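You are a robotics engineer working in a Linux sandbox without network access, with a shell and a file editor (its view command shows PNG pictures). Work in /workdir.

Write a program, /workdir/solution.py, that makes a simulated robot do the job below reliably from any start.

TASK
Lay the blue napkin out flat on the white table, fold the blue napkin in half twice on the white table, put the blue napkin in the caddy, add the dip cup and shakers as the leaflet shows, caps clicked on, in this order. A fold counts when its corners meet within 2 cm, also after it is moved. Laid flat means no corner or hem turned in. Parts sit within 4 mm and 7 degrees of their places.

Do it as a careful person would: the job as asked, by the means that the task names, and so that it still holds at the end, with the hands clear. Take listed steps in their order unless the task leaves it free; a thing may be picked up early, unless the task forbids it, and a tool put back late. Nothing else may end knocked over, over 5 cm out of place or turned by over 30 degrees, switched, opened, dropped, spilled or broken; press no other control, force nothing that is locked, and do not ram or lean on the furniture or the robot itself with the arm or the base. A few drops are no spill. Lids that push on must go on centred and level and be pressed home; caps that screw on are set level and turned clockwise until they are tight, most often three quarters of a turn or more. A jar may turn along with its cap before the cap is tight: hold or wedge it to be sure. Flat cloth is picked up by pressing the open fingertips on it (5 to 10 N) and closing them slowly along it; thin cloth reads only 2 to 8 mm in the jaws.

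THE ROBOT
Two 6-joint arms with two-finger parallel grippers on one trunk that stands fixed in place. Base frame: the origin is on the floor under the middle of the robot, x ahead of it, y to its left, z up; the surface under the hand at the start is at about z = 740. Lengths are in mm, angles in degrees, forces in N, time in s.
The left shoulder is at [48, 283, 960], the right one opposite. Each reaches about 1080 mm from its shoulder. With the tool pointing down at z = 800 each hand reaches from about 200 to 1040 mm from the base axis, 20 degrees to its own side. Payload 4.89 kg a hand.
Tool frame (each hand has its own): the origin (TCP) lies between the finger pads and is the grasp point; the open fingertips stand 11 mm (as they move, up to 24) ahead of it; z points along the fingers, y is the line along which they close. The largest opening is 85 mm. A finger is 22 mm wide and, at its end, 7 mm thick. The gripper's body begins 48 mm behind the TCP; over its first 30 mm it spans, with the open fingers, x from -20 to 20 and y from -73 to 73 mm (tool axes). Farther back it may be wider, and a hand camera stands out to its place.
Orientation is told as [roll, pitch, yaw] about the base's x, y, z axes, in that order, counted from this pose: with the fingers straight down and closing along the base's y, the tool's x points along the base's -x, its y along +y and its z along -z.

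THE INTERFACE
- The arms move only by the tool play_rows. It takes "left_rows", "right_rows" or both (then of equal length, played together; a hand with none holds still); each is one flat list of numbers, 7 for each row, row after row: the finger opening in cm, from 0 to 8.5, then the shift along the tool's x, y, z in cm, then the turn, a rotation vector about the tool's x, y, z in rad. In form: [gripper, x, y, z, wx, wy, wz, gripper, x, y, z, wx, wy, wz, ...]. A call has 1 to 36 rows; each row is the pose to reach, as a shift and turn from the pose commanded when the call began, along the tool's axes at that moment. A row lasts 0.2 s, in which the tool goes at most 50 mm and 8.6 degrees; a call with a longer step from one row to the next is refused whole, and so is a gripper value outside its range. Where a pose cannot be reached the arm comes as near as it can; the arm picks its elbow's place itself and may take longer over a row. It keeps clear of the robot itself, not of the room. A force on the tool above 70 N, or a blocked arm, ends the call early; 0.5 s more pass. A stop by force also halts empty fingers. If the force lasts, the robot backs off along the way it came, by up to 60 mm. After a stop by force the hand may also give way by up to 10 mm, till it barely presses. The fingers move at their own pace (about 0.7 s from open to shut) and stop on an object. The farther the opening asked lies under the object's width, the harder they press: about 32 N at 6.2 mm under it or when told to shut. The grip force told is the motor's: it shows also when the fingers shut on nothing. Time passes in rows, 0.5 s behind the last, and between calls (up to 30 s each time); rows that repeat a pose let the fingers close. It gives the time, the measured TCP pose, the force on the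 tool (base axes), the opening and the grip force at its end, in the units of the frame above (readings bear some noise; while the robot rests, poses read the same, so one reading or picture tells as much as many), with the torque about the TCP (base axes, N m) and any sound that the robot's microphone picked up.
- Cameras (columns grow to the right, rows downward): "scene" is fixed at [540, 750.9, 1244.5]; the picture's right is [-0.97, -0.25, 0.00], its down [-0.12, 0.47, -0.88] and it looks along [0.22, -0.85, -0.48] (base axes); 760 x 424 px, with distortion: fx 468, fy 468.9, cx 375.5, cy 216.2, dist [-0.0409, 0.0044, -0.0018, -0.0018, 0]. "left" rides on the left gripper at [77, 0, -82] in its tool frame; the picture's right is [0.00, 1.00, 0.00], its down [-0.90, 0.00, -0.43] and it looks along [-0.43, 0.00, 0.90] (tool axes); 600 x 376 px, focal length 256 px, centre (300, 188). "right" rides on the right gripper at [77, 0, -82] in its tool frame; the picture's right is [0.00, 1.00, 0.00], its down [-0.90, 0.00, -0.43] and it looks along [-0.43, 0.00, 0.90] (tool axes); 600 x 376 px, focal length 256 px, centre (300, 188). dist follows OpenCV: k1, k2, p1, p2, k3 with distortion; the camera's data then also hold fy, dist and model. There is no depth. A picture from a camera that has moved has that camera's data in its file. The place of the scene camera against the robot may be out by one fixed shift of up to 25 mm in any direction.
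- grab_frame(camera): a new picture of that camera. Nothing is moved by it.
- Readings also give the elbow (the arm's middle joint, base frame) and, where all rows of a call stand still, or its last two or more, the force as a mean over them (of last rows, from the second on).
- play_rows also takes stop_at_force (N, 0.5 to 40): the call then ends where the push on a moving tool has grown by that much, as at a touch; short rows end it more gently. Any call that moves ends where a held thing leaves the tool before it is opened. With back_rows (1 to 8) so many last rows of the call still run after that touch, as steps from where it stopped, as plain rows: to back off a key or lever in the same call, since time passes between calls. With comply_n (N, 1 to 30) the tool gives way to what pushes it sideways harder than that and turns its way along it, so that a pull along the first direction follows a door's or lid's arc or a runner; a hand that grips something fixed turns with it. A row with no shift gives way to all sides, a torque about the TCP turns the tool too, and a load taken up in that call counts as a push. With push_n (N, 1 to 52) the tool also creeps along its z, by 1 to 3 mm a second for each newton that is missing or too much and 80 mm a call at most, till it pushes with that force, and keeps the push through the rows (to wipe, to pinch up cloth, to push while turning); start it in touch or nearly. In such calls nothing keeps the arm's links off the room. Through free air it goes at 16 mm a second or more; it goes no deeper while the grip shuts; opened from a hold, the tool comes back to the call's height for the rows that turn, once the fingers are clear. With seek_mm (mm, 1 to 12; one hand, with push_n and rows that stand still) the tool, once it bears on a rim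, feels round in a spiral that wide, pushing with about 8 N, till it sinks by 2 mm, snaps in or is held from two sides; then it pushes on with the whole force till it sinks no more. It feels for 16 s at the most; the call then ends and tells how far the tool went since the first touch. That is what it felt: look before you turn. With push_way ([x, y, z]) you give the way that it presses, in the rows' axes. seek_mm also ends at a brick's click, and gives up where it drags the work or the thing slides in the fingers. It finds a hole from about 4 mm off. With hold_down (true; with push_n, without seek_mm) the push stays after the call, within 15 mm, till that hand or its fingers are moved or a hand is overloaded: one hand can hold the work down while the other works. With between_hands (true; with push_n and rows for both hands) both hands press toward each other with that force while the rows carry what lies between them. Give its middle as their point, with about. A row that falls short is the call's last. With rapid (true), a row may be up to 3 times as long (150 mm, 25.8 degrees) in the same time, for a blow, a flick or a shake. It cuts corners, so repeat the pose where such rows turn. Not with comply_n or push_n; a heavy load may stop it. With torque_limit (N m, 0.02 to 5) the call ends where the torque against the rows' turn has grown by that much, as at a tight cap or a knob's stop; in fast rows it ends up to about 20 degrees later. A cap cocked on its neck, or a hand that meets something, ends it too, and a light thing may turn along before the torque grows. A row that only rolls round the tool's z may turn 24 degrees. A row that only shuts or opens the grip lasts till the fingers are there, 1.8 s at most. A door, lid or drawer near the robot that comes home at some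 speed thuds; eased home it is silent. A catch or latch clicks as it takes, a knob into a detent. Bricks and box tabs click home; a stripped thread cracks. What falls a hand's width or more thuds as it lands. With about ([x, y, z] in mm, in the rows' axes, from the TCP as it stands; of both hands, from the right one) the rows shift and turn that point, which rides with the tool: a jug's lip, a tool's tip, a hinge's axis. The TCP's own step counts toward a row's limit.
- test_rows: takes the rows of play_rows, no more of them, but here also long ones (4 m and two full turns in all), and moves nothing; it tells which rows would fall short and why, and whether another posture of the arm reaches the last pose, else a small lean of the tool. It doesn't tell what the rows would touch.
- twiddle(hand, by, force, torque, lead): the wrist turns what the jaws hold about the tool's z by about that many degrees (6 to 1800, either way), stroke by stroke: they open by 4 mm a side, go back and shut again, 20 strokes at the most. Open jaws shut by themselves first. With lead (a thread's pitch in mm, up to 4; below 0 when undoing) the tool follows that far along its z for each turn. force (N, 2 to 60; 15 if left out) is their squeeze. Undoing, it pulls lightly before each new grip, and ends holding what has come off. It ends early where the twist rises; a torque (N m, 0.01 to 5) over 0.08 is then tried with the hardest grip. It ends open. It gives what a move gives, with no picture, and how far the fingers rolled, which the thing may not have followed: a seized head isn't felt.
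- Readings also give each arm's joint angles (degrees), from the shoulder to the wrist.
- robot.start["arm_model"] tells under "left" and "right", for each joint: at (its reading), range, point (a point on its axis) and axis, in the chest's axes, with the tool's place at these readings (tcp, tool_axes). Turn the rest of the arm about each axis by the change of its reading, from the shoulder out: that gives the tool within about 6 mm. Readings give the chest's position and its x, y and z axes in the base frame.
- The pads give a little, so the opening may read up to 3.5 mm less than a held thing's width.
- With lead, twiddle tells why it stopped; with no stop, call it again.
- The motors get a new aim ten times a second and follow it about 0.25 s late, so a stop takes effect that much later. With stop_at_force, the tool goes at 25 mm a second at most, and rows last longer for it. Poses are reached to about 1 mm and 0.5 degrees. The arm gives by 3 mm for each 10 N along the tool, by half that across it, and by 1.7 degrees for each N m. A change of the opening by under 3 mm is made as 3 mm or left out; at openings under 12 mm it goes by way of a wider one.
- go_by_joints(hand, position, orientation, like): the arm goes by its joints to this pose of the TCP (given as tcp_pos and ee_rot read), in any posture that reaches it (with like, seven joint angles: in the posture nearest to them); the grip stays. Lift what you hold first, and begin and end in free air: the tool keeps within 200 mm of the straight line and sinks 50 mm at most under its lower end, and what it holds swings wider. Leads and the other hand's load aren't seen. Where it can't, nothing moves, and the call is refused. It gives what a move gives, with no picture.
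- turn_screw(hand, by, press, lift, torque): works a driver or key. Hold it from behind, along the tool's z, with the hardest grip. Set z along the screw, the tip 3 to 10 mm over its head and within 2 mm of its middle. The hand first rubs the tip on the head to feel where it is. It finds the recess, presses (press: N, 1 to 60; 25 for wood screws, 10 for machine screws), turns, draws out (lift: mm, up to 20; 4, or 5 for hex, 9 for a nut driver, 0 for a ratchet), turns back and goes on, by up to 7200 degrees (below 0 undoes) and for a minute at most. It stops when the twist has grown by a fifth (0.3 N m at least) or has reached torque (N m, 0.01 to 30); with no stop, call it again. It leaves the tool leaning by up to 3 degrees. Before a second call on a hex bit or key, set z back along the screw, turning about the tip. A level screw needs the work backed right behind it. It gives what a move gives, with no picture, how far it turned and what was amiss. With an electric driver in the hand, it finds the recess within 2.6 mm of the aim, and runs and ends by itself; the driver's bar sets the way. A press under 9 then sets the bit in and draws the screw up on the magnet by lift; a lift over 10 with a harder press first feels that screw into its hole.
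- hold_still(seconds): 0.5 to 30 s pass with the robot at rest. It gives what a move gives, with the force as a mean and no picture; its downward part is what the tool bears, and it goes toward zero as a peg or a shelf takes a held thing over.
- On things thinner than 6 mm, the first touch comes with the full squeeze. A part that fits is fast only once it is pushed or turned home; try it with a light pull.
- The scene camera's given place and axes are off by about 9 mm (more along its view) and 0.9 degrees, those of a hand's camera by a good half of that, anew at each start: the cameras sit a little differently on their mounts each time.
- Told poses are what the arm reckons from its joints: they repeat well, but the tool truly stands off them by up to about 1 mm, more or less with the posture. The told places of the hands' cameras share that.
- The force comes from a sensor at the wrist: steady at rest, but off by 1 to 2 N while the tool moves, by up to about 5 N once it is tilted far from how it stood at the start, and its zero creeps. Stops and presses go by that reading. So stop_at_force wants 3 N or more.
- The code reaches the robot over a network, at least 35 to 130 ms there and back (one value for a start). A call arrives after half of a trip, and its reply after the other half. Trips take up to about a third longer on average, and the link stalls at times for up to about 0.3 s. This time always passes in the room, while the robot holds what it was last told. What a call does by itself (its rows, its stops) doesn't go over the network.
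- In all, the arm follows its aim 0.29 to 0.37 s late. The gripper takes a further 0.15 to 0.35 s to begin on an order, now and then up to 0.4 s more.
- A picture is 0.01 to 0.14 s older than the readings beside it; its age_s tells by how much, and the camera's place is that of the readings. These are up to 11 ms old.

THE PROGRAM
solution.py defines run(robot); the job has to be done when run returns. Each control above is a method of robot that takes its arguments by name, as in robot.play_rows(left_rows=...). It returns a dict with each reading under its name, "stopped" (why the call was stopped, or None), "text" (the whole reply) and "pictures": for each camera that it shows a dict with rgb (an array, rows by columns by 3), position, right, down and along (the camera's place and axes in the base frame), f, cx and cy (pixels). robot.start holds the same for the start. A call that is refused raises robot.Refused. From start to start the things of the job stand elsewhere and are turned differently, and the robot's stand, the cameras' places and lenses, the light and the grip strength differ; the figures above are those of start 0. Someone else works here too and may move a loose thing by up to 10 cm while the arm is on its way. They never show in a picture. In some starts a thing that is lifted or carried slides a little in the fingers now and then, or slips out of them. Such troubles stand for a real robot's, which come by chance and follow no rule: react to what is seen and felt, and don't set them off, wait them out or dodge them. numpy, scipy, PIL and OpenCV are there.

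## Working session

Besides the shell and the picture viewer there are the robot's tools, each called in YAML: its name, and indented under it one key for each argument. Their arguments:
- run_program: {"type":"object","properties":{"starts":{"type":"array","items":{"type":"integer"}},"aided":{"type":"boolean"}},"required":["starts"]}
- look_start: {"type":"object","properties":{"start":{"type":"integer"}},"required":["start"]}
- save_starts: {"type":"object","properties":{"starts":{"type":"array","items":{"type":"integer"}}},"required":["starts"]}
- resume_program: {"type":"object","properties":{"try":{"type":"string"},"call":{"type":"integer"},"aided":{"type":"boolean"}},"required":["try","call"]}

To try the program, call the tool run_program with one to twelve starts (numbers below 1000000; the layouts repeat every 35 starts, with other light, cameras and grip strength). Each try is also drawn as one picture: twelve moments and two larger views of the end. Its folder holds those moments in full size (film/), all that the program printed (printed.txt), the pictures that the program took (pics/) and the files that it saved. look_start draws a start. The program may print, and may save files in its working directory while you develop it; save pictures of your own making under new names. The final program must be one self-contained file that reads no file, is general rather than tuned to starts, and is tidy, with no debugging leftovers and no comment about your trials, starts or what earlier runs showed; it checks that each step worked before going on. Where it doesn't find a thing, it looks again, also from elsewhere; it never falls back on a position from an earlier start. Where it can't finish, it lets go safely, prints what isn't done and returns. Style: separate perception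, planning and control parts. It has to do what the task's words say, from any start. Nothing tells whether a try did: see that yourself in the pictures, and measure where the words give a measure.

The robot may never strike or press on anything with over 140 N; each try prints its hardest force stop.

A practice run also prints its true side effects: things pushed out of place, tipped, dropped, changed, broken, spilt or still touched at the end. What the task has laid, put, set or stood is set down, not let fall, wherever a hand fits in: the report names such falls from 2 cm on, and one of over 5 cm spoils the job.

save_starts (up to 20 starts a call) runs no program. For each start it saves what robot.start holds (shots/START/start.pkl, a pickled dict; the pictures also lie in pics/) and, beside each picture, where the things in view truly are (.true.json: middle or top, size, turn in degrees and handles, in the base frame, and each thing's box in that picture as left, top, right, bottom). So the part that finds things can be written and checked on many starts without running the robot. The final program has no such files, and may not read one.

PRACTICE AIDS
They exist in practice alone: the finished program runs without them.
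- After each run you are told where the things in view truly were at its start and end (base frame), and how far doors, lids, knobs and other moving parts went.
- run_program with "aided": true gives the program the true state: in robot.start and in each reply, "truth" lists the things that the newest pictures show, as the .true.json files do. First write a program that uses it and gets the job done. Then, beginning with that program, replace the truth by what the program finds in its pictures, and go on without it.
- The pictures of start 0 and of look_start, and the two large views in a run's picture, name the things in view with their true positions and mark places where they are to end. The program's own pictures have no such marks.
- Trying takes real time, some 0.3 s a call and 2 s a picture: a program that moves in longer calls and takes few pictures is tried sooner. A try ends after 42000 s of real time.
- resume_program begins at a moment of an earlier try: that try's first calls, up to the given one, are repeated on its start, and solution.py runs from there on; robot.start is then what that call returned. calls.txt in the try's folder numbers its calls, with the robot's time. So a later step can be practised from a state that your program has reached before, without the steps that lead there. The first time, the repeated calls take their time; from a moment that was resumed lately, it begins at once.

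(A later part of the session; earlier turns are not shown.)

```bash
cd /workdir && wc -l src/* && cat src/a_head.py && cat src/b_perception.py
```

```text
  147 src/a_head.py
  402 src/b_perception.py
  288 src/c_planning.py
  532 src/d_control.py
  171 src/e_job.py
 1540 total
"""Lay the napkin flat, fold it twice, put it in the caddy, add the cup and the capped shakers.

Lengths are in mm and angles in degrees, in the robot's base frame.
The parts of this file: geometry, perception, planning, control, the job.
"""
import itertools
from dataclasses import dataclass, replace

import cv2
import numpy as np
from scipy.ndimage import map_coordinates, maximum_filter1d, uniform_filter1d
from scipy.optimize import least_squares
from scipy.spatial.transform import Rotation

HANDS = ("left", "right")
SIDE = {"left": 1, "right": -1}
OTHER = {"left": "right", "right": "left"}
TABLE_Z = 740.0
OPEN = 85.0

NAPKIN_SIDE = 333.0

CADDY_HALF = np.array([140.0, 108.0])
CADDY_TOP = TABLE_Z + 27
TRAY_MIDDLE = (-32.0, 0.0)
TRAY_HALF = 102.0
TRAY_FLOOR = TABLE_Z + 5
WELL_FLOOR = TABLE_Z + 8

CUP, SALT, PEPPER, CAP = "dip cup", "salt shaker", "pepper shaker", "shaker cap"
KINDS = (CUP, SALT, PEPPER, CAP, CAP)
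HEIGHT = {CUP: 44.0, SALT: 70.0, PEPPER: 70.0, CAP: 16.0}
PART_RADIUS = 20.0
CAP_FOOT = WELL_FLOOR + 60

# The leaflet's order and places, in the caddy's frame (x towards the wells).
WELLS = {CUP: (108.0, 0.0), SALT: (108.0, 74.0), PEPPER: (108.0, -74.0)}


class Setback(Exception):
    """A step did not work; it can be tried again after a new look."""


class GiveUp(Exception):
    """The job cannot be finished."""


# --------------------------------------------------------------------------------------
# Geometry
# --------------------------------------------------------------------------------------

def vec(*numbers):
    return np.array(numbers, float)


def norm(v):
    return np.linalg.norm(v, axis=-1)


def unit(v):
    return v / np.maximum(norm(v), 1e-9)[..., None]


def left_of(v):
    return np.stack([-v[..., 1], v[..., 0]], -1)


def heading(degrees):
    angle = np.radians(degrees)
    return np.stack([np.cos(angle), np.sin(angle)], -1)


def bearing(v):
    """The direction of v, from -90 to 270."""
    return 90 + np.degrees(np.arctan2(-v[0], v[1]))


def at_height(xy, z):
    xy = np.asarray(xy, float)
    return np.concatenate([xy, np.broadcast_to(z, xy.shape[:-1])[..., None]], -1)


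def turn(rotation_vector):
    return Rotation.from_rotvec(np.radians(rotation_vector)).as_matrix()


FINGERS_DOWN = np.diag([-1.0, 1.0, -1.0])


@dataclass(frozen=True)
class Pose:
    """A hand's pose: turned by yaw about the vertical, then tilted about a level axis."""

    xy: np.ndarray
    z: float
    yaw: float = 0.0
    opening: float = OPEN
    tilt: np.ndarray = (0.0, 0.0)

    @classmethod
    def from_numbers(cls, n):
        return cls(n[:2], n[2], n[3], n[4], n[5:])

    def numbers(self):
        return vec(*self.xy, self.z, self.yaw, self.opening, *self.tilt)

    def position(self):
        return vec(*self.xy, self.z)

    def axes(self):
        return turn([*self.tilt, 0]) @ turn([0, 0, self.yaw]) @ FINGERS_DOWN

    def but(self, **changes):
        return replace(self, **changes)

    def raised(self, by):
        return self.but(z=self.z + by)


@dataclass
class Caddy:
    middle: np.ndarray
    angle: float

    def to_base(self, local):
        local, ahead = np.asarray(local, float), heading(self.angle)
        return self.middle + local[..., :1] * ahead + local[..., 1:] * left_of(ahead)

    def to_local(self, xy):
        ahead = heading(self.angle)
        return (xy - self.middle) @ np.stack([ahead, left_of(ahead)], 1)

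    def distance(self, xy):
        return norm(np.maximum(abs(self.to_local(xy)) - CADDY_HALF, 0))


@dataclass(eq=False)
class Part:
    kind: str
    xy: np.ndarray
    foot: float = TABLE_Z

    @property
    def top(self):
        return self.foot + HEIGHT[self.kind]


# --------------------------------------------------------------------------------------
# Perception
# --------------------------------------------------------------------------------------

OPEN_FINGER = np.array([(0, 376), (0, 335), (110, 285), (162, 222), (222, 222), (222, 305),
                        (170, 376)])


class Area:
    """A level grid; its rows run along x and its columns along y."""

    def __init__(self, low, high, step=1.0):
        self.low, self.step = vec(*low), step
        axes = [np.arange(a, b, step) for a, b in zip(low, high)]
        self.cells = np.stack(np.meshgrid(*axes, indexing="ij"), -1)

    def place(self, index):
        return self.low + np.asarray(index, float) * self.step

    def read(self, image, xy):
        index = (xy - self.low) / self.step
        return map_coordinates(image, [index[..., 0], index[..., 1]], order=1)


class View:
    """A hand camera's picture. The mount (shift, turn) corrects the camera's told pose."""

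    def __init__(self, hand, picture, mount):
        self.hand = hand
        self.rgb = white_balanced(picture["rgb"].astype(np.float32))
        self.grey = self.rgb.mean(2)
        self.focal = picture["f"]
        self.centre = vec(picture["cx"], picture["cy"])
        self.told_position = vec(*picture["position"])
        self.told_axes = np.array([picture[k] for k in ("right", "down", "along")], float).T
        self.clear = np.zeros(self.grey.shape, np.float32)
        self.clear[3:-24, 3:-3] = 1
        mirrored = OPEN_FINGER * [-1, 1] + [self.grey.shape[1], 0]
        cv2.fillPoly(self.clear, [OPEN_FINGER, mirrored], 0)
        self.remount(mount)

    def remount(self, mount):
        self.position = self.told_position + self.told_axes @ mount[:3]
        self.axes = self.told_axes @ turn(mount[3:])

    def project(self, points):
        local = (points - self.position) @ self.axes
        return self.centre + self.focal * local[..., :2] / np.maximum(local[..., 2:], 1)

    def from_above(self, area, z):
        """The picture laid on the area at height z, and how well each cell is seen (0: not)."""
        pixels = self.project(at_height(area.cells, z)).astype(np.float32)
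        rgb = cv2.remap(self.rgb, pixels, None, cv2.INTER_CUBIC, borderMode=cv2.BORDER_REPLICATE)
        seen = cv2.remap(self.clear, pixels, None, cv2.INTER_NEAREST)
        height = self.position[2] - z
        distance = np.hypot(norm(area.cells - self.position[:2]), height)
        return np.maximum(rgb, 0), seen * (200 * height / distance ** 2) ** 4


def read_picture(image, pixels):
    return map_coordinates(image, [pixels[..., 1], pixels[..., 0]], order=1)


def blur(image, sigma):
    return cv2.GaussianBlur(image.astype(np.float32), (0, 0), sigma)


def disc(diameter):
    return cv2.getStructuringElement(cv2.MORPH_ELLIPSE, (diameter, diameter))


def brightness(rgb):
    return np.log(rgb.mean(2) + 15)


def blueness(rgb):
    return (rgb[..., 2] - rgb[..., 0]) / (rgb.sum(2) + 30)


def greenness(rgb):
    return (2 * rgb[..., 1] - rgb[..., 0] - rgb[..., 2]) / (rgb.sum(2) + 30)


def white_balanced(rgb):
    """The picture with its bright, nearly colourless parts (the table) made grey."""
    pale = (abs(blueness(rgb)) < 0.08) & (rgb.mean(2) >= np.median(rgb.mean(2)))
    tint = np.median(rgb[pale], 0) if pale.sum() > 2000 else np.ones(3, np.float32)
    return rgb * (tint.mean() / tint)


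def edge_field(image, area, faint):
    """The direction of the image's slope, fading out where it is under `faint` per mm."""
    slope = np.stack(np.gradient(blur(image, max(0.7, 0.6 / area.step)), area.step), -1)
    return slope / np.sqrt((slope ** 2).sum(-1, keepdims=True) + faint ** 2)


def pattern_mean(image, area, offsets, weights):
    """For each cell, the weighted mean of the image at the given offsets from it."""
    offsets = offsets / area.step
    reach = int(abs(offsets).max()) + 2
    kernel = np.zeros((2 * reach + 1, 2 * reach + 1), np.float32)
    for corner in itertools.product((0, 1), repeat=2):
        index = np.floor(offsets).astype(int) + corner
        share = np.prod(1 - abs(offsets - index), axis=1)
        np.add.at(kernel, tuple((index + reach).T), share * weights / len(offsets))
    return cv2.filter2D(image.astype(np.float32), -1, kernel)


def contour_match(field, area, offsets, normals):
    """For each cell, how well the edges follow a contour set there (-1 to 1)."""
    return sum(pattern_mean(field[..., k], area, offsets, normals[:, k]) for k in (0, 1))


RING = heading(np.arange(0, 360, 3.0))


def ring_match(field, area, radius):
    return contour_match(field, area, RING * radius, RING)


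def ring_mean(image, area, radius, weights=1.0):
    return pattern_mean(image, area, RING * radius, weights)


def caddy_contour(caddy, per_side):
    """Points along the caddy's four sides, with their outward normals."""
    along = np.linspace(-0.9, 0.9, per_side)[:, None]
    normals = heading(np.arange(4) * 90.0)
    local = np.vstack([(n + along * left_of(n)) * CADDY_HALF for n in normals])
    normals = np.repeat(heading(np.arange(4) * 90.0 + caddy.angle), per_side, 0)
    return caddy.to_base(local), normals


def find_caddy(view):
    """The caddy's rough place, as the dark rectangle of its size; None if it isn't in view."""
    area = Area(view.position[:2] - (350, 500), view.position[:2] + (450, 500), 4.0)
    rgb, seen = view.from_above(area, CADDY_TOP - 5)
    field = edge_field(brightness(rgb), area, 0.02) * (seen > 0)[..., None]
    found, best = None, 0.55
    for angle in range(-88, 90, 4):
        score = contour_match(field, area, *caddy_contour(Caddy(vec(0, 0), angle), 60))
        if score.max() > best:
            best = score.max()
            found = Caddy(area.place(np.unravel_index(score.argmax(), score.shape)), angle)
    return found


def caddy_silhouette(view, caddy):
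    xy, normals = caddy_contour(caddy, 30)
    faces_camera = ((view.position[:2] - xy) * normals).sum(1) > 0
    return at_height(xy, np.where(faces_camera, TABLE_Z, CADDY_TOP)), at_height(normals, 0.0)


def trace_caddy(view, caddy, reach):
    """Dark-to-bright edges within `reach` pixels of the caddy's expected silhouette."""
    points, normals = caddy_silhouette(view, caddy)
    pixels = view.project(points)
    along = unit(view.project(points + np.cross(normals, [0, 0, 1])) - pixels)
    across = left_of(along)
    across *= np.sign(((view.project(points + normals) - pixels) * across).sum(1))[:, None]
    steps = np.arange(-reach, reach + 0.1, 0.25)
    line = pixels[:, None] + steps[:, None] * across[:, None]
    grey = blur(view.grey, 0.6)
    profile = np.mean([read_picture(grey, line + k * along[:, None]) for k in (-1, 0, 1)], 0)
    rise = profile[:, 4:] - profile[:, :-4]
    peak, height = rise.argmax(1), rise.max(1)
    weight = np.maximum(rise - 0.6 * height[:, None], 0)
    weight *= abs(np.arange(rise.shape[1]) - peak[:, None]) < 7
    offset = (weight * steps[2:-2]).sum(1) / (weight.sum(1) + 1e-9)
    visible = read_picture(view.clear, line).min(1) > 0.9
    good = visible & (height > 6) & (peak > 0) & (peak < rise.shape[1] - 1)
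    return good, (pixels + offset[:, None] * across)[good], across[good], visible.sum()


def fit_caddy(views, caddy, mounts, calibrate=()):
    """Fit the caddy's place, and the mounts of the hands in `calibrate`, to its silhouettes.

    Returns the caddy and the mounts, or None if too little of the silhouettes agrees.
    """
    def unpack(x):
        fitted = {**mounts, **dict(zip(calibrate, x[4:].reshape(-1, 6)))}
        for view in views:
            view.remount(fitted[view.hand])
        return Caddy(x[:2], x[2]), fitted

    def misfit(x, edges):
        model, _ = unpack(x)
        gaps = [((view.project(caddy_silhouette(view, model)[0][good]) - found) * across).sum(1)
                for view, (good, found, across, _) in zip(views, edges)]
        return np.concatenate([np.concatenate(gaps) + x[3], x[3:] * stiffness])

    stiffness = np.concatenate([[1.0]] + [[0.1] * 3 + [1.0] * 3] * len(calibrate))
    x = np.concatenate([caddy.middle, [caddy.angle, 0]] + [mounts[hand] for hand in calibrate])
    for reach in (16, 10, 5, 3, 2):
        edges = [trace_caddy(view, unpack(x)[0], reach) for view in views]
        x = least_squares(misfit, x, loss="cauchy", f_scale=reach / 6, args=(edges,)).x
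    agreeing = (abs(misfit(x, edges)) < 1).sum()
    if agreeing < max(0.6 * sum(edge[3] for edge in edges), 35 * len(views)):
        return None
    return unpack(x)


def find_table_edge(views, low, high, axis):
    """Where the innermost long straight edge crosses `axis` (0: the front, 1: the left end)."""
    area = Area(low, high)
    total, weight = 0, 0
    for view in views:
        rgb, seen = view.from_above(area, TABLE_Z)
        seen = cv2.erode((seen > 0).astype(np.uint8), disc(9))
        slope = edge_field(brightness(rgb), area, 0.01)[..., axis]
        total = total + (slope * seen).sum(1 - axis)
        weight = weight + seen.sum(1 - axis)
    strength = abs(total) / np.maximum(weight, 120)
    peaks = np.flatnonzero((strength == maximum_filter1d(strength, 9)) & (strength > 0.6))
    if len(peaks) == 0:
        return None
    return low[axis] + (peaks[0] if axis else peaks[-1])


def hole_crown(light, area):
    """How clearly each cell is the middle one of a cap's nine holes."""
    spots = blur(light, 1.8 / area.step) - blur(light, 0.7 / area.step)

    def shifted(offset):
        move = np.hstack([np.eye(2), -offset[::-1, None] / area.step])
        return cv2.warpAffine(spots, move, spots.shape[::-1])

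    crown = np.array([shifted(7.8 * way) for way in heading(np.arange(48) * 7.5)])
    best = 0
    for phase in range(6):
        holes = np.sort(np.concatenate([crown[phase::6], spots[None]]), 0)
        between = np.maximum(crown[(phase + 3) % 6::6].mean(0), 0)
        best = np.maximum(best, (holes[1] - between) / (abs(holes[4:]).mean(0) + 0.012))
    return best


def part_score(view, area, kind, foot):
    """How much each cell looks like the middle of such an upright part, and how well it's seen."""
    top = foot + HEIGHT[kind]
    rgb, seen = view.from_above(area, top)
    light, green = brightness(rgb), greenness(rgb)
    darkness = ring_mean(light, area, 34) - ring_mean(light, area, 12)
    if kind == CUP:
        edges = edge_field(green, area, 0.015)
        score = (ring_match(edges, area, 16.8) - ring_match(edges, area, 20.0)) / 1.5
    elif kind == SALT:
        edges = edge_field(light, area, 0.012)
        score = (ring_match(edges, area, 11.8) - 0.7 * ring_match(edges, area, 14.5).clip(max=0)) / 1.1
        score *= np.clip(4 - darkness / 0.28, 0, 1)
    elif kind == PEPPER:
        edges = edge_field(brightness(view.from_above(area, top - 12)[0]), area, 0.03)
        score = ring_match(edges, area, 19.5) * np.clip(darkness / 0.5 - 0.9, 0, 1) / 0.85
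    else:
        score = hole_crown(light, area) / 0.5
    if kind != CUP:
        score *= np.clip(2 - ring_mean(green, area, 17) / 0.025, 0, 1)
    score *= np.clip(2 - abs(ring_mean(blueness(rgb), area, 8)) / 0.08, 0, 1)
    return score, seen * cv2.erode((seen > 0).astype(np.uint8), disc(2 * int(14 / area.step) + 1))


def part_map(views, area, kind, foot):
    scores, weights = zip(*(part_score(view, area, kind, foot) for view in views))
    scores = np.array([blur(cv2.dilate(score, disc(5)), 1.0) for score in scores])
    return (scores * weights).sum(0) / (np.sum(weights, 0) + 1e-4)


def find_parts(views, area, bare, kinds):
    """The best matches for the wanted kinds, among upright parts on the area's bare cells."""
    maps = {kind: part_map(views, area, kind, TABLE_Z) * bare for kind in HEIGHT}
    wanted, parts = list(kinds), []
    while wanted:
        kind = max(maps, key=lambda k: maps[k].max())
        if maps[kind].max() < 0.66:
            break
        xy = area.place(np.unravel_index(maps[kind].argmax(), maps[kind].shape))
        if kind in wanted:
            wanted.remove(kind)
            parts.append(Part(kind, xy))
        for score in maps.values():
            score[norm(area.cells - xy) < 1.7 * PART_RADIUS] = 0
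        if kind not in wanted:
            maps[kind][:] = 0
    return parts


def pinpoint(view, part, within):
    """The part's exact place in a close view, or None if it isn't near where it should be."""
    area = Area(part.xy - within - 40, part.xy + within + 40, 0.5)
    score, seen = part_score(view, area, part.kind, part.foot)
    score *= (seen > 0) & (norm(area.cells - part.xy) < within)
    if score.max() < 0.82:
        return None
    near = norm(area.cells - area.place(np.unravel_index(score.argmax(), score.shape))) < 3
    return np.average(area.cells[near], 0, np.maximum(score[near] - 0.7 * score.max(), 0))


class Napkin:
    """The napkin's footprint on the table."""

    def __init__(self, area, mask, light):
        self.area, self.light = area, light
        contour = max(cv2.findContours(mask, cv2.RETR_EXTERNAL, cv2.CHAIN_APPROX_NONE)[0],
                      key=cv2.contourArea)
        self.outline = area.place(contour[:, 0, ::-1])
        if cv2.contourArea(self.outline.astype(np.float32), True) < 0:
            self.outline = self.outline[::-1]
        self.cover = cv2.contourArea(contour) / NAPKIN_SIDE ** 2
        outside = cv2.drawContours(np.ones_like(mask), [contour], 0, 0, cv2.FILLED)
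        self.gap = cv2.distanceTransform(outside, cv2.DIST_L2, 3)
        middle, size, angle = cv2.minAreaRect(self.outline.astype(np.float32))
        quarter_turns = round(angle / 90)
        self.middle = vec(*middle)
        self.size = vec(*size)[::-1] if quarter_turns % 2 else vec(*size)
        self.ahead = heading(angle - 90 * quarter_turns)
        self.left = left_of(self.ahead)

    def distance(self, xy):
        inside = np.clip(xy, self.area.cells[0, 0], self.area.cells[-1, -1])
        return self.area.read(self.gap, inside) + norm(xy - inside)

    def corners(self):
        """Near right, far right, far left, near left."""
        ways = [a * self.ahead + b * self.left for a, b in ((-1, -1), (1, -1), (1, 1), (-1, 1))]
        return np.array([self.outline[np.argmax(self.outline @ way)] for way in ways])

    def sides(self):
        corners = self.corners()
        return norm(np.roll(corners, -1, 0) - corners)

    def edge_point(self, near, outward):
        """Where the outline crosses the line through `near`, on its `outward` side."""
        offsets = self.outline - near
        crossing = (abs(offsets @ left_of(outward)) < 10) & (abs(offsets @ outward) < 60)
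        return near + outward * np.median(offsets[crossing] @ outward) if crossing.any() else near

    def chords(self):
        """The ends of lines across an open napkin, both ways. A curled hem makes one short."""
        near_right, far_right, far_left, near_left = self.corners()
        chords = []
        for far, near in (((far_right, far_left), (near_right, near_left)),
                          ((near_left, far_left), (near_right, far_right))):
            for share in (0.05, 0.14, 0.38, 0.62, 0.86, 0.95):
                start, end = (a + share * (b - a) for a, b in (far, near))
                outward = unit(start - end)
                chords.append((self.edge_point(start, outward), self.edge_point(end, -outward)))
        return np.array(chords)

    def inward(self, tip):
        return unit(self.outline[norm(self.outline - tip) < 30].mean(0) - tip)

    def sharpness(self):
        """How far each outline point stands out from its neighbours: about 11 at a corner."""
        smooth = uniform_filter1d(self.outline, 55, axis=0, mode="wrap")
        inward = left_of(unit(np.roll(smooth, -1, 0) - np.roll(smooth, 1, 0)))
        return ((smooth - self.outline) * inward).sum(1)

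    def fills_rectangle(self, length, width, slack):
        return (np.all(abs(self.size - (length, width)) < slack)
                and self.cover * NAPKIN_SIDE ** 2 > (length - slack) * (width - slack))

    def is_flat(self):
        return (self.sides().min() > NAPKIN_SIDE - 13
                and self.cover > 0.97 and self.size.max() < NAPKIN_SIDE + 25)

    def follows_pattern(self, start, end):
        """How well the check pattern just inside this edge is lined up with it (-1 to 1)."""
        along = unit(end - start)
        strip = (start + np.arange(15, norm(end - start) - 15)[:, None, None] * along
                 + np.arange(8, 45)[:, None] * left_of(along))
        dx, dy = np.gradient(blur(self.area.read(self.light, strip), 1.2))
        slope = dx + 1j * dy
        return (np.cos(4 * np.angle(slope)) * abs(slope) ** 2).sum() / (abs(slope) ** 2).sum()

    def hems(self):
        """Long straight edges that run with the pattern, as (start, end), anticlockwise."""
        simple = cv2.approxPolyDP(self.outline.astype(np.float32), 2.5, True)[:, 0].astype(float)
        hems = []
        for first, count in itertools.product(range(len(simple)), range(1, len(simple) - 1)):
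            chain = simple[(first + np.arange(count + 1)) % len(simple)]
            start, end = chain[0], chain[-1]
            bow = abs((chain - start) @ left_of(unit(end - start))).max()
            if 245 < norm(end - start) < NAPKIN_SIDE + 15 and bow < 18:
                hems.append((start, end))
        return [hem for hem in hems if self.follows_pattern(*hem) > 0.45]


def find_napkin(views, area, z=TABLE_Z + 2):
    """The largest blue patch that all the views agree on, or None."""
    pictures, weights = map(np.array, zip(*(view.from_above(area, z) for view in views)))
    blue = np.array([blur(blueness(rgb), 1.0) for rgb in pictures])
    blue = np.where(weights > 0, blue, np.inf).min(0)
    blue[np.isinf(blue)] = 0
    core = cv2.morphologyEx((blue > 0.13).astype(np.uint8), cv2.MORPH_CLOSE, disc(15))
    core = cv2.morphologyEx(core, cv2.MORPH_OPEN, disc(5))
    if core.sum() < 4000:
        return None
    mask = core | (cv2.dilate(core, disc(11)) & (blue > 0.065))
    mask = cv2.morphologyEx(mask, cv2.MORPH_OPEN, disc(3))
    light = np.take_along_axis(pictures[..., 0], weights.argmax(0)[None], 0)[0]
    return Napkin(area, mask, light)
```

```bash
cd /workdir && cat src/c_planning.py
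```

```text
# --------------------------------------------------------------------------------------
# Planning
# --------------------------------------------------------------------------------------

ARM_BASE = {hand: vec(60, 420 * SIDE[hand], 960) for hand in HANDS}
REST = {hand: Pose(vec(420, 430 * SIDE[hand]), 1020) for hand in HANDS}
CAMERA = vec(77, 0, -82)
FINGERTIP = 22.0
TRAVEL_Z = 890.0

GRIP_HEIGHT = {CUP: 45.0, SALT: 48.0, PEPPER: 48.0, CAP: 24.5}
AROUND_PART = 58.0
ON_PART = 34.0
SEATING_YAW = 90.0

PINCH_Z = TABLE_Z + 32
PINCH_WIDTH = 40.0
HEM_DEPTH = 13.0
HEM_INSET = 30.0
TOP_LAYER_DEPTH = 28.0
NAPKIN_MARGIN = 10.0


@dataclass
class Pinch:
    """Press the open fingers on the cloth, move by `slide`, then shut while moving by `shift`."""

    pose: Pose
    slide: np.ndarray = (0.0, 0.0)
    shift: np.ndarray = (0.0, 0.0)


@dataclass
class Table:
    front: float
    left_end: float
    work_y: float

    @property
    def back(self):
        """The far side of the strip in which the napkin is worked."""
        return self.front + NAPKIN_MARGIN + NAPKIN_SIDE

    def spot(self, depth, aside=0.0):
        return vec(self.front + depth, self.work_y + aside)

    def is_in_the_way(self, part):
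        return part.xy[1] < self.work_y + 290

    def is_by_leaflet(self, xy):
        return (xy[..., 0] > self.back) & (xy[..., 1] < self.work_y + 135)


def wrist_joints(hand, pose):
    """Where the arm's three wrist joints are, from the forearm's end to the hand."""
    pointing = pose.axes()[:, 2]
    last = pose.position() - 242 * pointing
    x, y, _ = last - ARM_BASE[hand]
    swing = np.arctan2(y, x) + SIDE[hand] * np.arcsin(127 / max(np.hypot(x, y), 127))
    aside = at_height(left_of(heading(np.degrees(swing))), 0.0)
    middle = last - 100 * unit(np.cross(pointing, aside))
    return np.array([middle + 127 * SIDE[hand] * aside, middle, last])


def within_reach(hand, pose):
    """Whether the upper arm and forearm together span the way to the wrist."""
    return norm(wrist_joints(hand, pose)[0] - ARM_BASE[hand]) < 806


def arms_clear(poses):
    left, right = (wrist_joints(hand, poses[hand]) for hand in HANDS)
    return norm(left[:, None] - right).min() > 140


def made_reachable(hand, pose):
    """The pose, leant away from the shoulder and then drawn in, no more than is needed."""
    outward = unit(pose.xy - ARM_BASE[hand][:2])
    for step in range(80):
        candidate = pose.but(tilt=pose.tilt - left_of(outward) * 2 * min(step, 18),
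                             xy=pose.xy - outward * 10 * max(step - 18, 0))
        if within_reach(hand, candidate):
            break
    return candidate


def nearer_hand(xy):
    return "left" if xy[1] > 0 else "right"


def viewing_pose(xy, distance, slant, yaw=0.0):
    """A pose whose camera sees this spot of the table clear of the fingers."""
    ahead = heading(yaw)
    pose = Pose(xy, TABLE_Z, yaw, tilt=left_of(ahead) * (15.5 - slant))
    down, forward = heading(slant)
    position = pose.position() - distance * at_height(ahead * forward, -down) - pose.axes() @ CAMERA
    return pose.but(xy=position[:2], z=position[2])


def closing_along(direction, preferred=0.0):
    """The yaw nearest to the preferred one at which the fingers close along this direction."""
    return (bearing(direction) - preferred) % 180 - 90 + preferred


def hand_frame(offsets, yaw):
    """Distances across the fingers and along their closing line."""
    return abs(offsets @ np.stack([heading(yaw), left_of(heading(yaw))], 1))


def finger_room(scene, part, xy, yaw):
    """The gap round the open hand, were it to grip the part at this spot."""
    grip_z = part.foot + GRIP_HEIGHT[part.kind]
    boxes = ((grip_z - FINGERTIP, (11, AROUND_PART / 2 + 10)), (grip_z + 8, (20, 68)))
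    gaps = [norm(np.maximum(hand_frame(other.xy - xy, yaw) - half, 0)) - PART_RADIUS
            for other in scene.parts if other is not part
            for bottom, half in boxes if other.top > bottom - 5]
    tips = xy + np.array([a * 11 * heading(yaw) + b * left_of(heading(yaw))
                          for a in (-1, 0, 1) for b in (-37, -25, 25, 37)])
    if part.foot < TRAY_FLOOR:
        gaps.append(scene.caddy.distance(tips).min())
    if scene.napkin:
        gaps.append(scene.napkin.distance(tips).min())
    return min(gaps + [30.0])


def plan_grip_yaw(scene, part):
    """The yaw with most room for the fingers, or None if the part is hemmed in."""
    yaw = max(range(-90, 91, 5), key=lambda a: finger_room(scene, part, part.xy, a) - abs(a) / 30)
    return yaw if finger_room(scene, part, part.xy, yaw) > 2 else None


def can_pick(hand, xy):
    return within_reach(hand, Pose(xy, TRAVEL_Z))


def plan_free_spot(scene, part, yaw, spots, liked):
    """The spot with most room round it; among roomy ones, the nearest to the liked one."""
    def room(xy):
        gaps = [norm(other.xy - xy) for other in scene.parts if other is not part]
        gaps.append(scene.napkin.distance(xy[None])[0] + 25 if scene.napkin else np.inf)
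        return min(gaps + [95, 55 + 4 * finger_room(scene, part, xy, yaw)])

    return max(spots, key=lambda xy: room(xy) - 0.02 * norm(xy - liked))


def plan_parking(scene, part, yaw):
    table = scene.table
    spots = Area((table.front + 45, table.work_y + 325), (table.front + 400, table.left_end - 38), 12)
    reached = [xy for xy in spots.cells.reshape(-1, 2) if can_pick("left", xy)]
    return plan_free_spot(scene, part, yaw, reached, part.xy)


def plan_relay(scene, part, yaw):
    """A spot that both hands reach."""
    table = scene.table
    spots = Area(table.spot(110, -130), table.spot(230, 130), 20).cells.reshape(-1, 2)
    reached = [xy for xy in spots if all(can_pick(hand, xy) for hand in HANDS)]
    return plan_free_spot(scene, part, yaw, reached, table.spot(170, -80))


def clear_height(scene, part, points, yaw):
    """The lowest height at which the carried part's foot and the hand pass these points."""
    height = np.where(scene.caddy.distance(points) < 45, CADDY_TOP, TABLE_Z)
    if scene.napkin:
        near = scene.napkin.distance(points) < 35
        height = np.maximum(height, np.where(near, TABLE_Z + 58, TABLE_Z))
    for other in scene.parts:
        if other is not part:
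            local = hand_frame(points - other.xy, yaw)
            for half, below in (((42, 56), 0), ((48, 88), GRIP_HEIGHT[part.kind] + 8)):
                near = (local < half).all(-1)
                height = np.maximum(height, np.where(near, other.top - below, TABLE_Z))
    return height + 13


def plan_carry(scene, part, hand, goal, yaw):
    """A low way to the goal, round things rather than over them: points and foot heights."""
    def way(via):
        corners = (part.xy, via, goal)
        points = np.vstack([np.linspace(a, b, int(norm(b - a) / 20) + 2)[:-1]
                            for a, b in zip(corners, corners[1:])] + [goal])
        return points, maximum_filter1d(clear_height(scene, part, points, yaw), 3)

    table = scene.table
    low, high = np.minimum(part.xy, goal) - 120, np.maximum(part.xy, goal) + 120
    low[0], high[0] = table.front + 35, table.back - 50
    high[1] = min(high[1], table.left_end - 35)
    vias = [xy for xy in Area(low, high, 35).cells.reshape(-1, 2) if can_pick(hand, xy)]
    return min(map(way, [(part.xy + goal) / 2] + vias), key=lambda w: (w[1] - TABLE_Z + 10).sum())


def can_pinch(scene, hand, pose):
    """Whether the fingers land on the table there, with the hand clear of everything else."""
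    table = scene.table
    ahead, aside = abs(heading(pose.yaw))
    tips, body = 11 * ahead + 27 * aside, 20 * ahead + 73 * aside
    x, y = pose.xy
    before_leaflet = (x + tips < table.back + 12 and x + body < table.back + 42
                      or y > table.work_y + 200)
    return (x > table.front + 5 and before_leaflet
            and within_reach(hand, pose.raised(30))
            and scene.caddy.distance(pose.xy) > 30
            and all(norm(part.xy - pose.xy) > 65 for part in scene.parts))


def tip_pinch(napkin, tip):
    inward = napkin.inward(tip)
    return Pose(tip + 12 * inward, PINCH_Z + 4, closing_along(inward), 36)


def plan_tip_pinch(scene, hand, merit, avoid=()):
    """The pinch at the outline's point of highest merit that the hand can get at, or None."""
    napkin = scene.napkin
    for tip in napkin.outline[np.argsort(-merit)][::3]:
        if all(norm(tip - spot) > 50 for spot in avoid):
            pose = tip_pinch(napkin, tip)
            if can_pinch(scene, hand, pose):
                return Pinch(pose)
    return None


def side_corner_merit(napkin, held):
    """For a napkin dragged out from one point: how far each outline point stands out sideways."""
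    reach = norm(napkin.outline - held)
    trailing = napkin.outline[reach.argmax()]
    sideways = abs((napkin.outline - trailing) @ left_of(unit(held - trailing)))
    return sideways + 3 * napkin.sharpness() - 5 * np.maximum(220 - reach, 0)


def plan_hem_pinches(scene):
    """Two-handed pinches across the napkin's hems; long ones facing the robot come first.

    Where the napkin is mostly doubled, both fingers go on the cloth to take the top layer alone.
    """
    napkin, plans = scene.napkin, []
    depth = HEM_DEPTH if napkin.cover > 0.57 else TOP_LAYER_DEPTH
    facing_bonus = np.clip(250 * (1 - napkin.cover), 10, 50)
    for start, end in napkin.hems():
        along = unit(end - start)
        inward = left_of(along)
        spots = [napkin.edge_point(xy, -inward) + depth * inward
                 for xy in (start + HEM_INSET * along, end - HEM_INSET * along)]
        for left, right in (spots, spots[::-1]):
            askew = bearing(left - right) - 90
            poses = {hand: Pose(xy, PINCH_Z, closing_along(inward, askew / 2 - 20 * SIDE[hand]), 38)
                     for hand, xy in zip(HANDS, (left, right))}
            if (abs(askew) < 105 and arms_clear(poses)
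                    and all(can_pinch(scene, hand, pose) for hand, pose in poses.items())):
                plans.append((norm(end - start) + facing_bonus * inward[0], poses))
    plans.sort(key=lambda plan: -plan[0])
    return [{hand: Pinch(pose) for hand, pose in poses.items()} for _, poses in plans]


def plan_first_fold(scene):
    """Pinches on the middles of the near and far hems, and the side to which the fold is laid."""
    napkin = scene.napkin
    near_right, far_right, far_left, near_left = napkin.corners()
    far_hand = nearer_hand(vec(0, scene.table.work_y))
    pinches = {}
    for hand, right, left, sign in ((OTHER[far_hand], near_right, near_left, -1),
                                    (far_hand, far_right, far_left, 1)):
        outward = sign * napkin.ahead
        xy = napkin.edge_point((right + left) / 2, outward) - HEM_DEPTH * outward
        pinches[hand] = Pinch(Pose(xy, PINCH_Z, closing_along(napkin.left), PINCH_WIDTH))
    return pinches, -SIDE[far_hand]


def plan_second_fold(napkin, crease_side):
    """Pinches on the middles of the crease and of the open side, whose two layers are shoved up."""
    pinches = {}
    for hand in HANDS:
        outward = SIDE[hand] * napkin.left
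        edge = napkin.edge_point(napkin.middle + outward * napkin.size[1] / 2, outward)
        pose = Pose(edge, PINCH_Z, closing_along(napkin.ahead, -90 * SIDE[hand]), PINCH_WIDTH)
        if SIDE[hand] == crease_side:
            pinches[hand] = Pinch(pose.but(xy=edge - 10 * outward))
        else:
            pinches[hand] = Pinch(pose.but(xy=edge + 4 * outward), slide=-14 * outward)
    return pinches


def plan_scoop(napkin, floor):
    """A pinch across the far edge that takes all layers: the outer finger sweeps them inward."""
    edge = napkin.edge_point(napkin.middle + napkin.ahead * napkin.size[0] / 2, napkin.ahead)
    pose = Pose(edge - 2 * napkin.ahead, PINCH_Z + floor - TABLE_Z,
                closing_along(napkin.ahead, 90), 32, 3 * napkin.left)
    return Pinch(pose, shift=-14 * napkin.ahead)
```

```bash
cd /workdir && sed -n 1,300p src/d_control.py
```

```text
# --------------------------------------------------------------------------------------
# Control
# --------------------------------------------------------------------------------------

class Arms:
    """Moves the hands through poses given in the base frame."""

    def __init__(self, robot):
        self.robot = robot
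        self.readings = dict(robot.start)
        self.opening = {hand: OPEN for hand in HANDS}

    def pose(self, hand):
        position = vec(*self.readings[hand + "_tcp_pos"])
        rotation = Rotation.from_euler("xyz", self.readings[hand + "_ee_rot"], degrees=True)
        up = rotation.apply([0, 0, 1])
        tilt = unit(left_of(up[:2])) * np.degrees(np.arctan2(norm(up[:2]), up[2]))
        ahead = turn([*-tilt, 0]) @ rotation.apply([1, 0, 0])
        yaw = np.degrees(np.arctan2(ahead[1], ahead[0]))
        return Pose(position[:2], position[2], yaw, self.opening[hand], tilt)

    def width(self, hand):
        return self.readings[hand + "_grip_width"]

    @staticmethod
    def rows(start, poses):
        axes, numbers = start.axes(), []
        for pose in poses:
            numbers += [np.clip(pose.opening, 0, OPEN) / 10,
                        *(pose.position() - start.position()) @ axes / 10,
                        *Rotation.from_matrix(axes.T @ pose.axes()).as_rotvec()]
        return [float(number) for number in numbers]

    def can_reach(self, poses):
        rows = {hand + "_rows": self.rows(self.pose(hand), [pose]) for hand, pose in poses.items()}
        try:
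            return "every row is in reach" in self.robot.test_rows(**rows)["text"]
        except self.robot.Refused:
            return False

    def play(self, tracks, **options):
        """Play one pose per row and hand. Returns the last reply."""
        starts = {hand: self.pose(hand) for hand in tracks}
        for first in range(0, len(next(iter(tracks.values()))), 36):
            chunks = {hand: track[first:first + 36] for hand, track in tracks.items()}
            rows = {hand + "_rows": self.rows(starts[hand], chunks[hand]) for hand in tracks}
            try:
                reply = self.robot.play_rows(**rows, **options)
            except self.robot.Refused as refusal:
                raise Setback(f"a move was refused ({refusal})")
            self.readings.update(reply)
            starts = {hand: chunk[-1] for hand, chunk in chunks.items()}
            self.opening.update({hand: pose.opening for hand, pose in starts.items()})
            if reply["stopped"]:
                break
        return reply

    def move(self, ways, step=45.0, **options):
        """Go through waypoints, the hands in step. Returns whether a touch ended the move."""
        tracks = {hand: [] for hand in ways}
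        before = np.array([self.pose(hand).numbers() for hand in ways])
        for poses in zip(*ways.values()):
            after = np.array([made_reachable(h, p).numbers() for h, p in zip(ways, poses)])
            change = after - before
            turning = abs(change[:, 3]) + norm(change[:, 5:])
            count = int(max((norm(change[:, :3]) / step).max(), (turning / 8).max())) + 1
            for numbers in np.linspace(before, after, count + 1)[1:]:
                for track, row in zip(tracks.values(), numbers):
                    track.append(Pose.from_numbers(row))
            before = after
        stopped = self.play(tracks, **options)["stopped"]
        if stopped and "as much as was asked" in stopped:
            return True
        if stopped:
            raise Setback(stopped)
        if any(norm(self.pose(h).position() - t[-1].position()) > 25 for h, t in tracks.items()):
            raise Setback("a hand fell short of its way")
        return False

    def go(self, hand, *way, **options):
        return self.move({hand: way}, **options)

    def go_exactly(self, hand, pose):
        for _ in range(3):
            if norm(self.pose(hand).position() - pose.position()) > 0.5:
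                self.go(hand, pose)

    def travel(self, goals):
        """Go to the goals above everything that stands on the table."""
        ways = {}
        for hand, goal in goals.items():
            here = self.pose(hand)
            ways[hand] = [pose.but(z=max(pose.z, TRAVEL_Z)) for pose in (here, goal)] + [goal]
        self.move(ways)

    def rest(self, *hands):
        goals = {h: REST[h] for h in hands or HANDS
                 if norm(self.pose(h).position() - REST[h].position()) > 20}
        if goals:
            self.travel(goals)

    def set_opening(self, hands, opening):
        self.play({hand: [self.pose(hand).but(opening=opening)] * 3 for hand in hands})

    def push(self, hand, force, **options):
        """Press along the fingers on the spot. Returns the reply's text."""
        return self.play({hand: [self.pose(hand)] * 6}, push_n=force, **options)["text"]


class Scene:
    """What is known of the table and the things on it, and the looks that keep it current."""

    def __init__(self, arms):
        self.arms = arms
        self.mounts = {hand: np.zeros(6) for hand in HANDS}
        self.caddy = self.table = self.napkin = None
        self.parts = []
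        self.seated = []

    def look(self, hand, pose=None):
        if pose:
            self.arms.travel({hand: pose})
        picture = self.arms.robot.grab_frame(camera=hand)["pictures"][hand]
        return View(hand, picture, self.mounts[hand])

    def search_caddy(self):
        self.arms.rest("left")
        for y in (-340, -220, -460, -80):
            view = self.look("right", viewing_pose(vec(690, y), 420, 5))
            caddy = find_caddy(view)
            fit = caddy and fit_caddy([view], caddy, self.mounts, ["right"])
            if fit:
                return fit[0], view
        raise GiveUp("the caddy was not found")

    def calibrate(self):
        """Find the caddy and the table's front, and each camera's true place on its hand."""
        for _ in range(3):
            caddy, first = self.search_caddy()
            middle = caddy.middle
            near = [first] + [self.look("right", viewing_pose(middle, *how))
                              for how in ((330, 8, 70), (290, 35, 0), (330, 8, -70), (360, 0, -125))]
            self.arms.rest("right")
            far = [self.look("left", Pose(middle + (dx, dy), z, yaw)) for dx, dy, z, yaw in
                   ((-220, 170, 980, -35), (-90, 220, 1000, -115), (-90, 190, 900, -70))]
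            fit = fit_caddy(near + far, caddy, self.mounts, HANDS)
            if fit:
                self.caddy, self.mounts = fit
                near_side = self.caddy.middle[0] - CADDY_HALF[0]
                front = find_table_edge(near, (near_side - 200, middle[1] - 250),
                                        (near_side - 22, middle[1] + 250), 0)
                if front:
                    self.table = Table(front, None, self.caddy.middle[1] + CADDY_HALF[1] + 250)
                    return
        raise GiveUp("the caddy and the table's edge could not be measured")

    def see_caddy(self):
        """Measure the caddy's place anew from close by. Returns the view."""
        for _ in range(3):
            view = self.look("right", viewing_pose(self.caddy.to_base((50, 0)), 270, 12))
            fit = fit_caddy([view], self.caddy, self.mounts)
            if fit and norm(fit[0].middle - self.caddy.middle) < 25:
                self.caddy = fit[0]
                return view
            self.caddy = self.search_caddy()[0]
        raise Setback("the caddy could not be measured")

    def napkin_area(self, y):
        return Area((self.table.front - 8, y - 420), (self.table.front + 540, y + 420))

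    def see_napkin(self, z=TABLE_Z + 2):
        """Look at the napkin where it was last known, then along the whole table."""
        table = self.table
        places = [self.napkin.middle[1]] if self.napkin else []
        places += [table.work_y, table.work_y + 300, self.caddy.middle[1]]
        while places:
            y = places.pop(0)
            hand = nearer_hand(vec(0, y))
            self.arms.rest(OTHER[hand])
            views = [self.look(hand, viewing_pose(vec(table.front + depth, y), 340, slant))
                     for depth, slant in ((110, 5), (290, 15))]
            self.napkin = find_napkin(views, self.napkin_area(y), z)
            if self.napkin and abs(self.napkin.middle[1] - y) > 130 and len(places) < 6:
                places = [self.napkin.middle[1]] + [y] * (len(places) + 1)
            elif self.napkin:
                self.arms.rest(hand)
                return self.napkin
        raise GiveUp("the napkin was not found on the table")

    def scan(self, hand, ys, nudge):
        self.arms.rest(OTHER[hand])
        depths = (130, 240, 350)
        return [self.look(hand, Pose(vec(self.table.front + depth, y) + nudge, 915))
                for k, y in enumerate(ys) for depth in (depths[::-1] if k % 2 else depths)]

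    def see_parts(self, everywhere=True):
        """Find the parts that aren't seated yet. Returns whether all of them were found."""
        table = self.table
        wanted = list(KINDS)
        for part in self.seated:
            wanted.remove(part.kind)
        sweeps = [("left", (150, 430), (0, 0)), ("left", (290, -10), (-45, 0))]
        if everywhere:
            sweeps += [("right", (-170, -480), (-45, 0)), ("left", (520, 220), (40, 0))]
        views = []
        for hand, asides, nudge in sweeps:
            views += self.scan(hand, table.work_y + vec(*asides), vec(*nudge))
            if table.left_end is None:
                table.left_end = find_table_edge(views, table.spot(20, 400), table.spot(450, 800), 1)
            ys = [view.position[1] for view in views]
            top = min(max(ys) + 250, table.left_end or np.inf)
            area = Area((table.front, min(ys) - 220), (table.front + 520, top))
            bare = ~table.is_by_leaflet(area.cells)
            if self.napkin:
                bare &= self.napkin.distance(area.cells) > 0
            found = find_parts(views, area, bare, wanted)
            if len(found) == len(wanted) and table.left_end:
                break
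        if table.left_end is None:
            raise GiveUp("the table's left end was not found")
        self.parts = self.seated + found
        return len(found) == len(wanted)


class PartHandling:
    """Picks up, carries, sets down and seats the cup, the shakers and the caps."""

    def __init__(self, arms, scene):
        self.arms, self.scene = arms, scene

    def holding_pose(self, part, xy, foot, yaw, opening=ON_PART):
        return Pose(xy, foot + GRIP_HEIGHT[part.kind], yaw, opening)

    def pick(self, hand, part, yaw):
        arms = self.arms
        arms.rest(OTHER[hand])
        for back in (0, 25):
            above = Pose(part.xy - back * heading(yaw), max(part.top + 62, 860), yaw)
            xy = pinpoint(self.scene.look(hand, above), part, 14)
            if xy is not None:
                break
        else:
            raise Setback(f"the {part.kind} is no longer where it was seen")
        part.xy = xy
        grip = self.holding_pose(part, xy, part.foot, yaw, AROUND_PART)
        arms.go(hand, grip.but(z=max(part.top, TABLE_Z + 70) + FINGERTIP + 10))
        if arms.go(hand, grip, stop_at_force=8):
            raise Setback(f"the fingers met something beside the {part.kind}")
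        arms.go_exactly(hand, grip)
        arms.set_opening([hand], ON_PART)
        self.check_hold(hand, part)

    def check_hold(self, hand, part):
        if not 36 < self.arms.width(hand) < 42.5:
            raise Setback(f"the {part.kind} is not in the fingers")

    def carry(self, hand, part, goal, yaw, foot):
        points, heights = plan_carry(self.scene, part, hand, goal, yaw)
        heights = np.append(heights[:-3], np.maximum(heights[-3:], foot))
        way = [self.holding_pose(part, xy, z, yaw) for xy, z in zip(points, heights)]
        above = self.holding_pose(part, goal, foot, yaw)
        self.arms.go(hand, *way, above, step=30)
        self.check_hold(hand, part)
        return above

    def let_go(self, hand):
        self.arms.set_opening([hand], AROUND_PART - 4)
        here = self.arms.pose(hand)
        self.arms.go(hand, here.but(z=max(here.z + 30, TRAVEL_Z)))

    def shift(self, hand, part, plan_spot):
        """Stand the part elsewhere on the table."""
        yaw = plan_grip_yaw(self.scene, part)
        if yaw is None:
            raise Setback(f"there is no room to grip the {part.kind}")
        goal = plan_spot(self.scene, part, yaw)
        self.pick(hand, part, yaw)
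        self.set_down(hand, part, goal, yaw)

    def set_down(self, hand, part, goal, yaw):
        above = self.carry(hand, part, goal, yaw, TABLE_Z + 13)
        self.arms.go(hand, above.raised(-15), stop_at_force=4)
        self.let_go(hand)
        part.xy, part.foot = goal, TABLE_Z

    def fetch(self, part):
        """Get the part into the right hand, by way of the table's middle where needed."""
        roomy = finger_room(self.scene, part, part.xy, SEATING_YAW) > 8
        if not (roomy and can_pick("right", part.xy)):
            self.shift("left" if can_pick("left", part.xy) else "right", part, plan_relay)
        self.pick("right", part, SEATING_YAW)

    def insert(self, part, xy, rim, seat):
        """Lower the held part past the rim on to its seat, feeling for the way in if it catches."""
        arms = self.arms
        above = self.carry("right", part, xy, SEATING_YAW, rim + 9)
        arms.go_exactly("right", above)

        def gap():
            return arms.pose("right").z - GRIP_HEIGHT[part.kind] - seat
```

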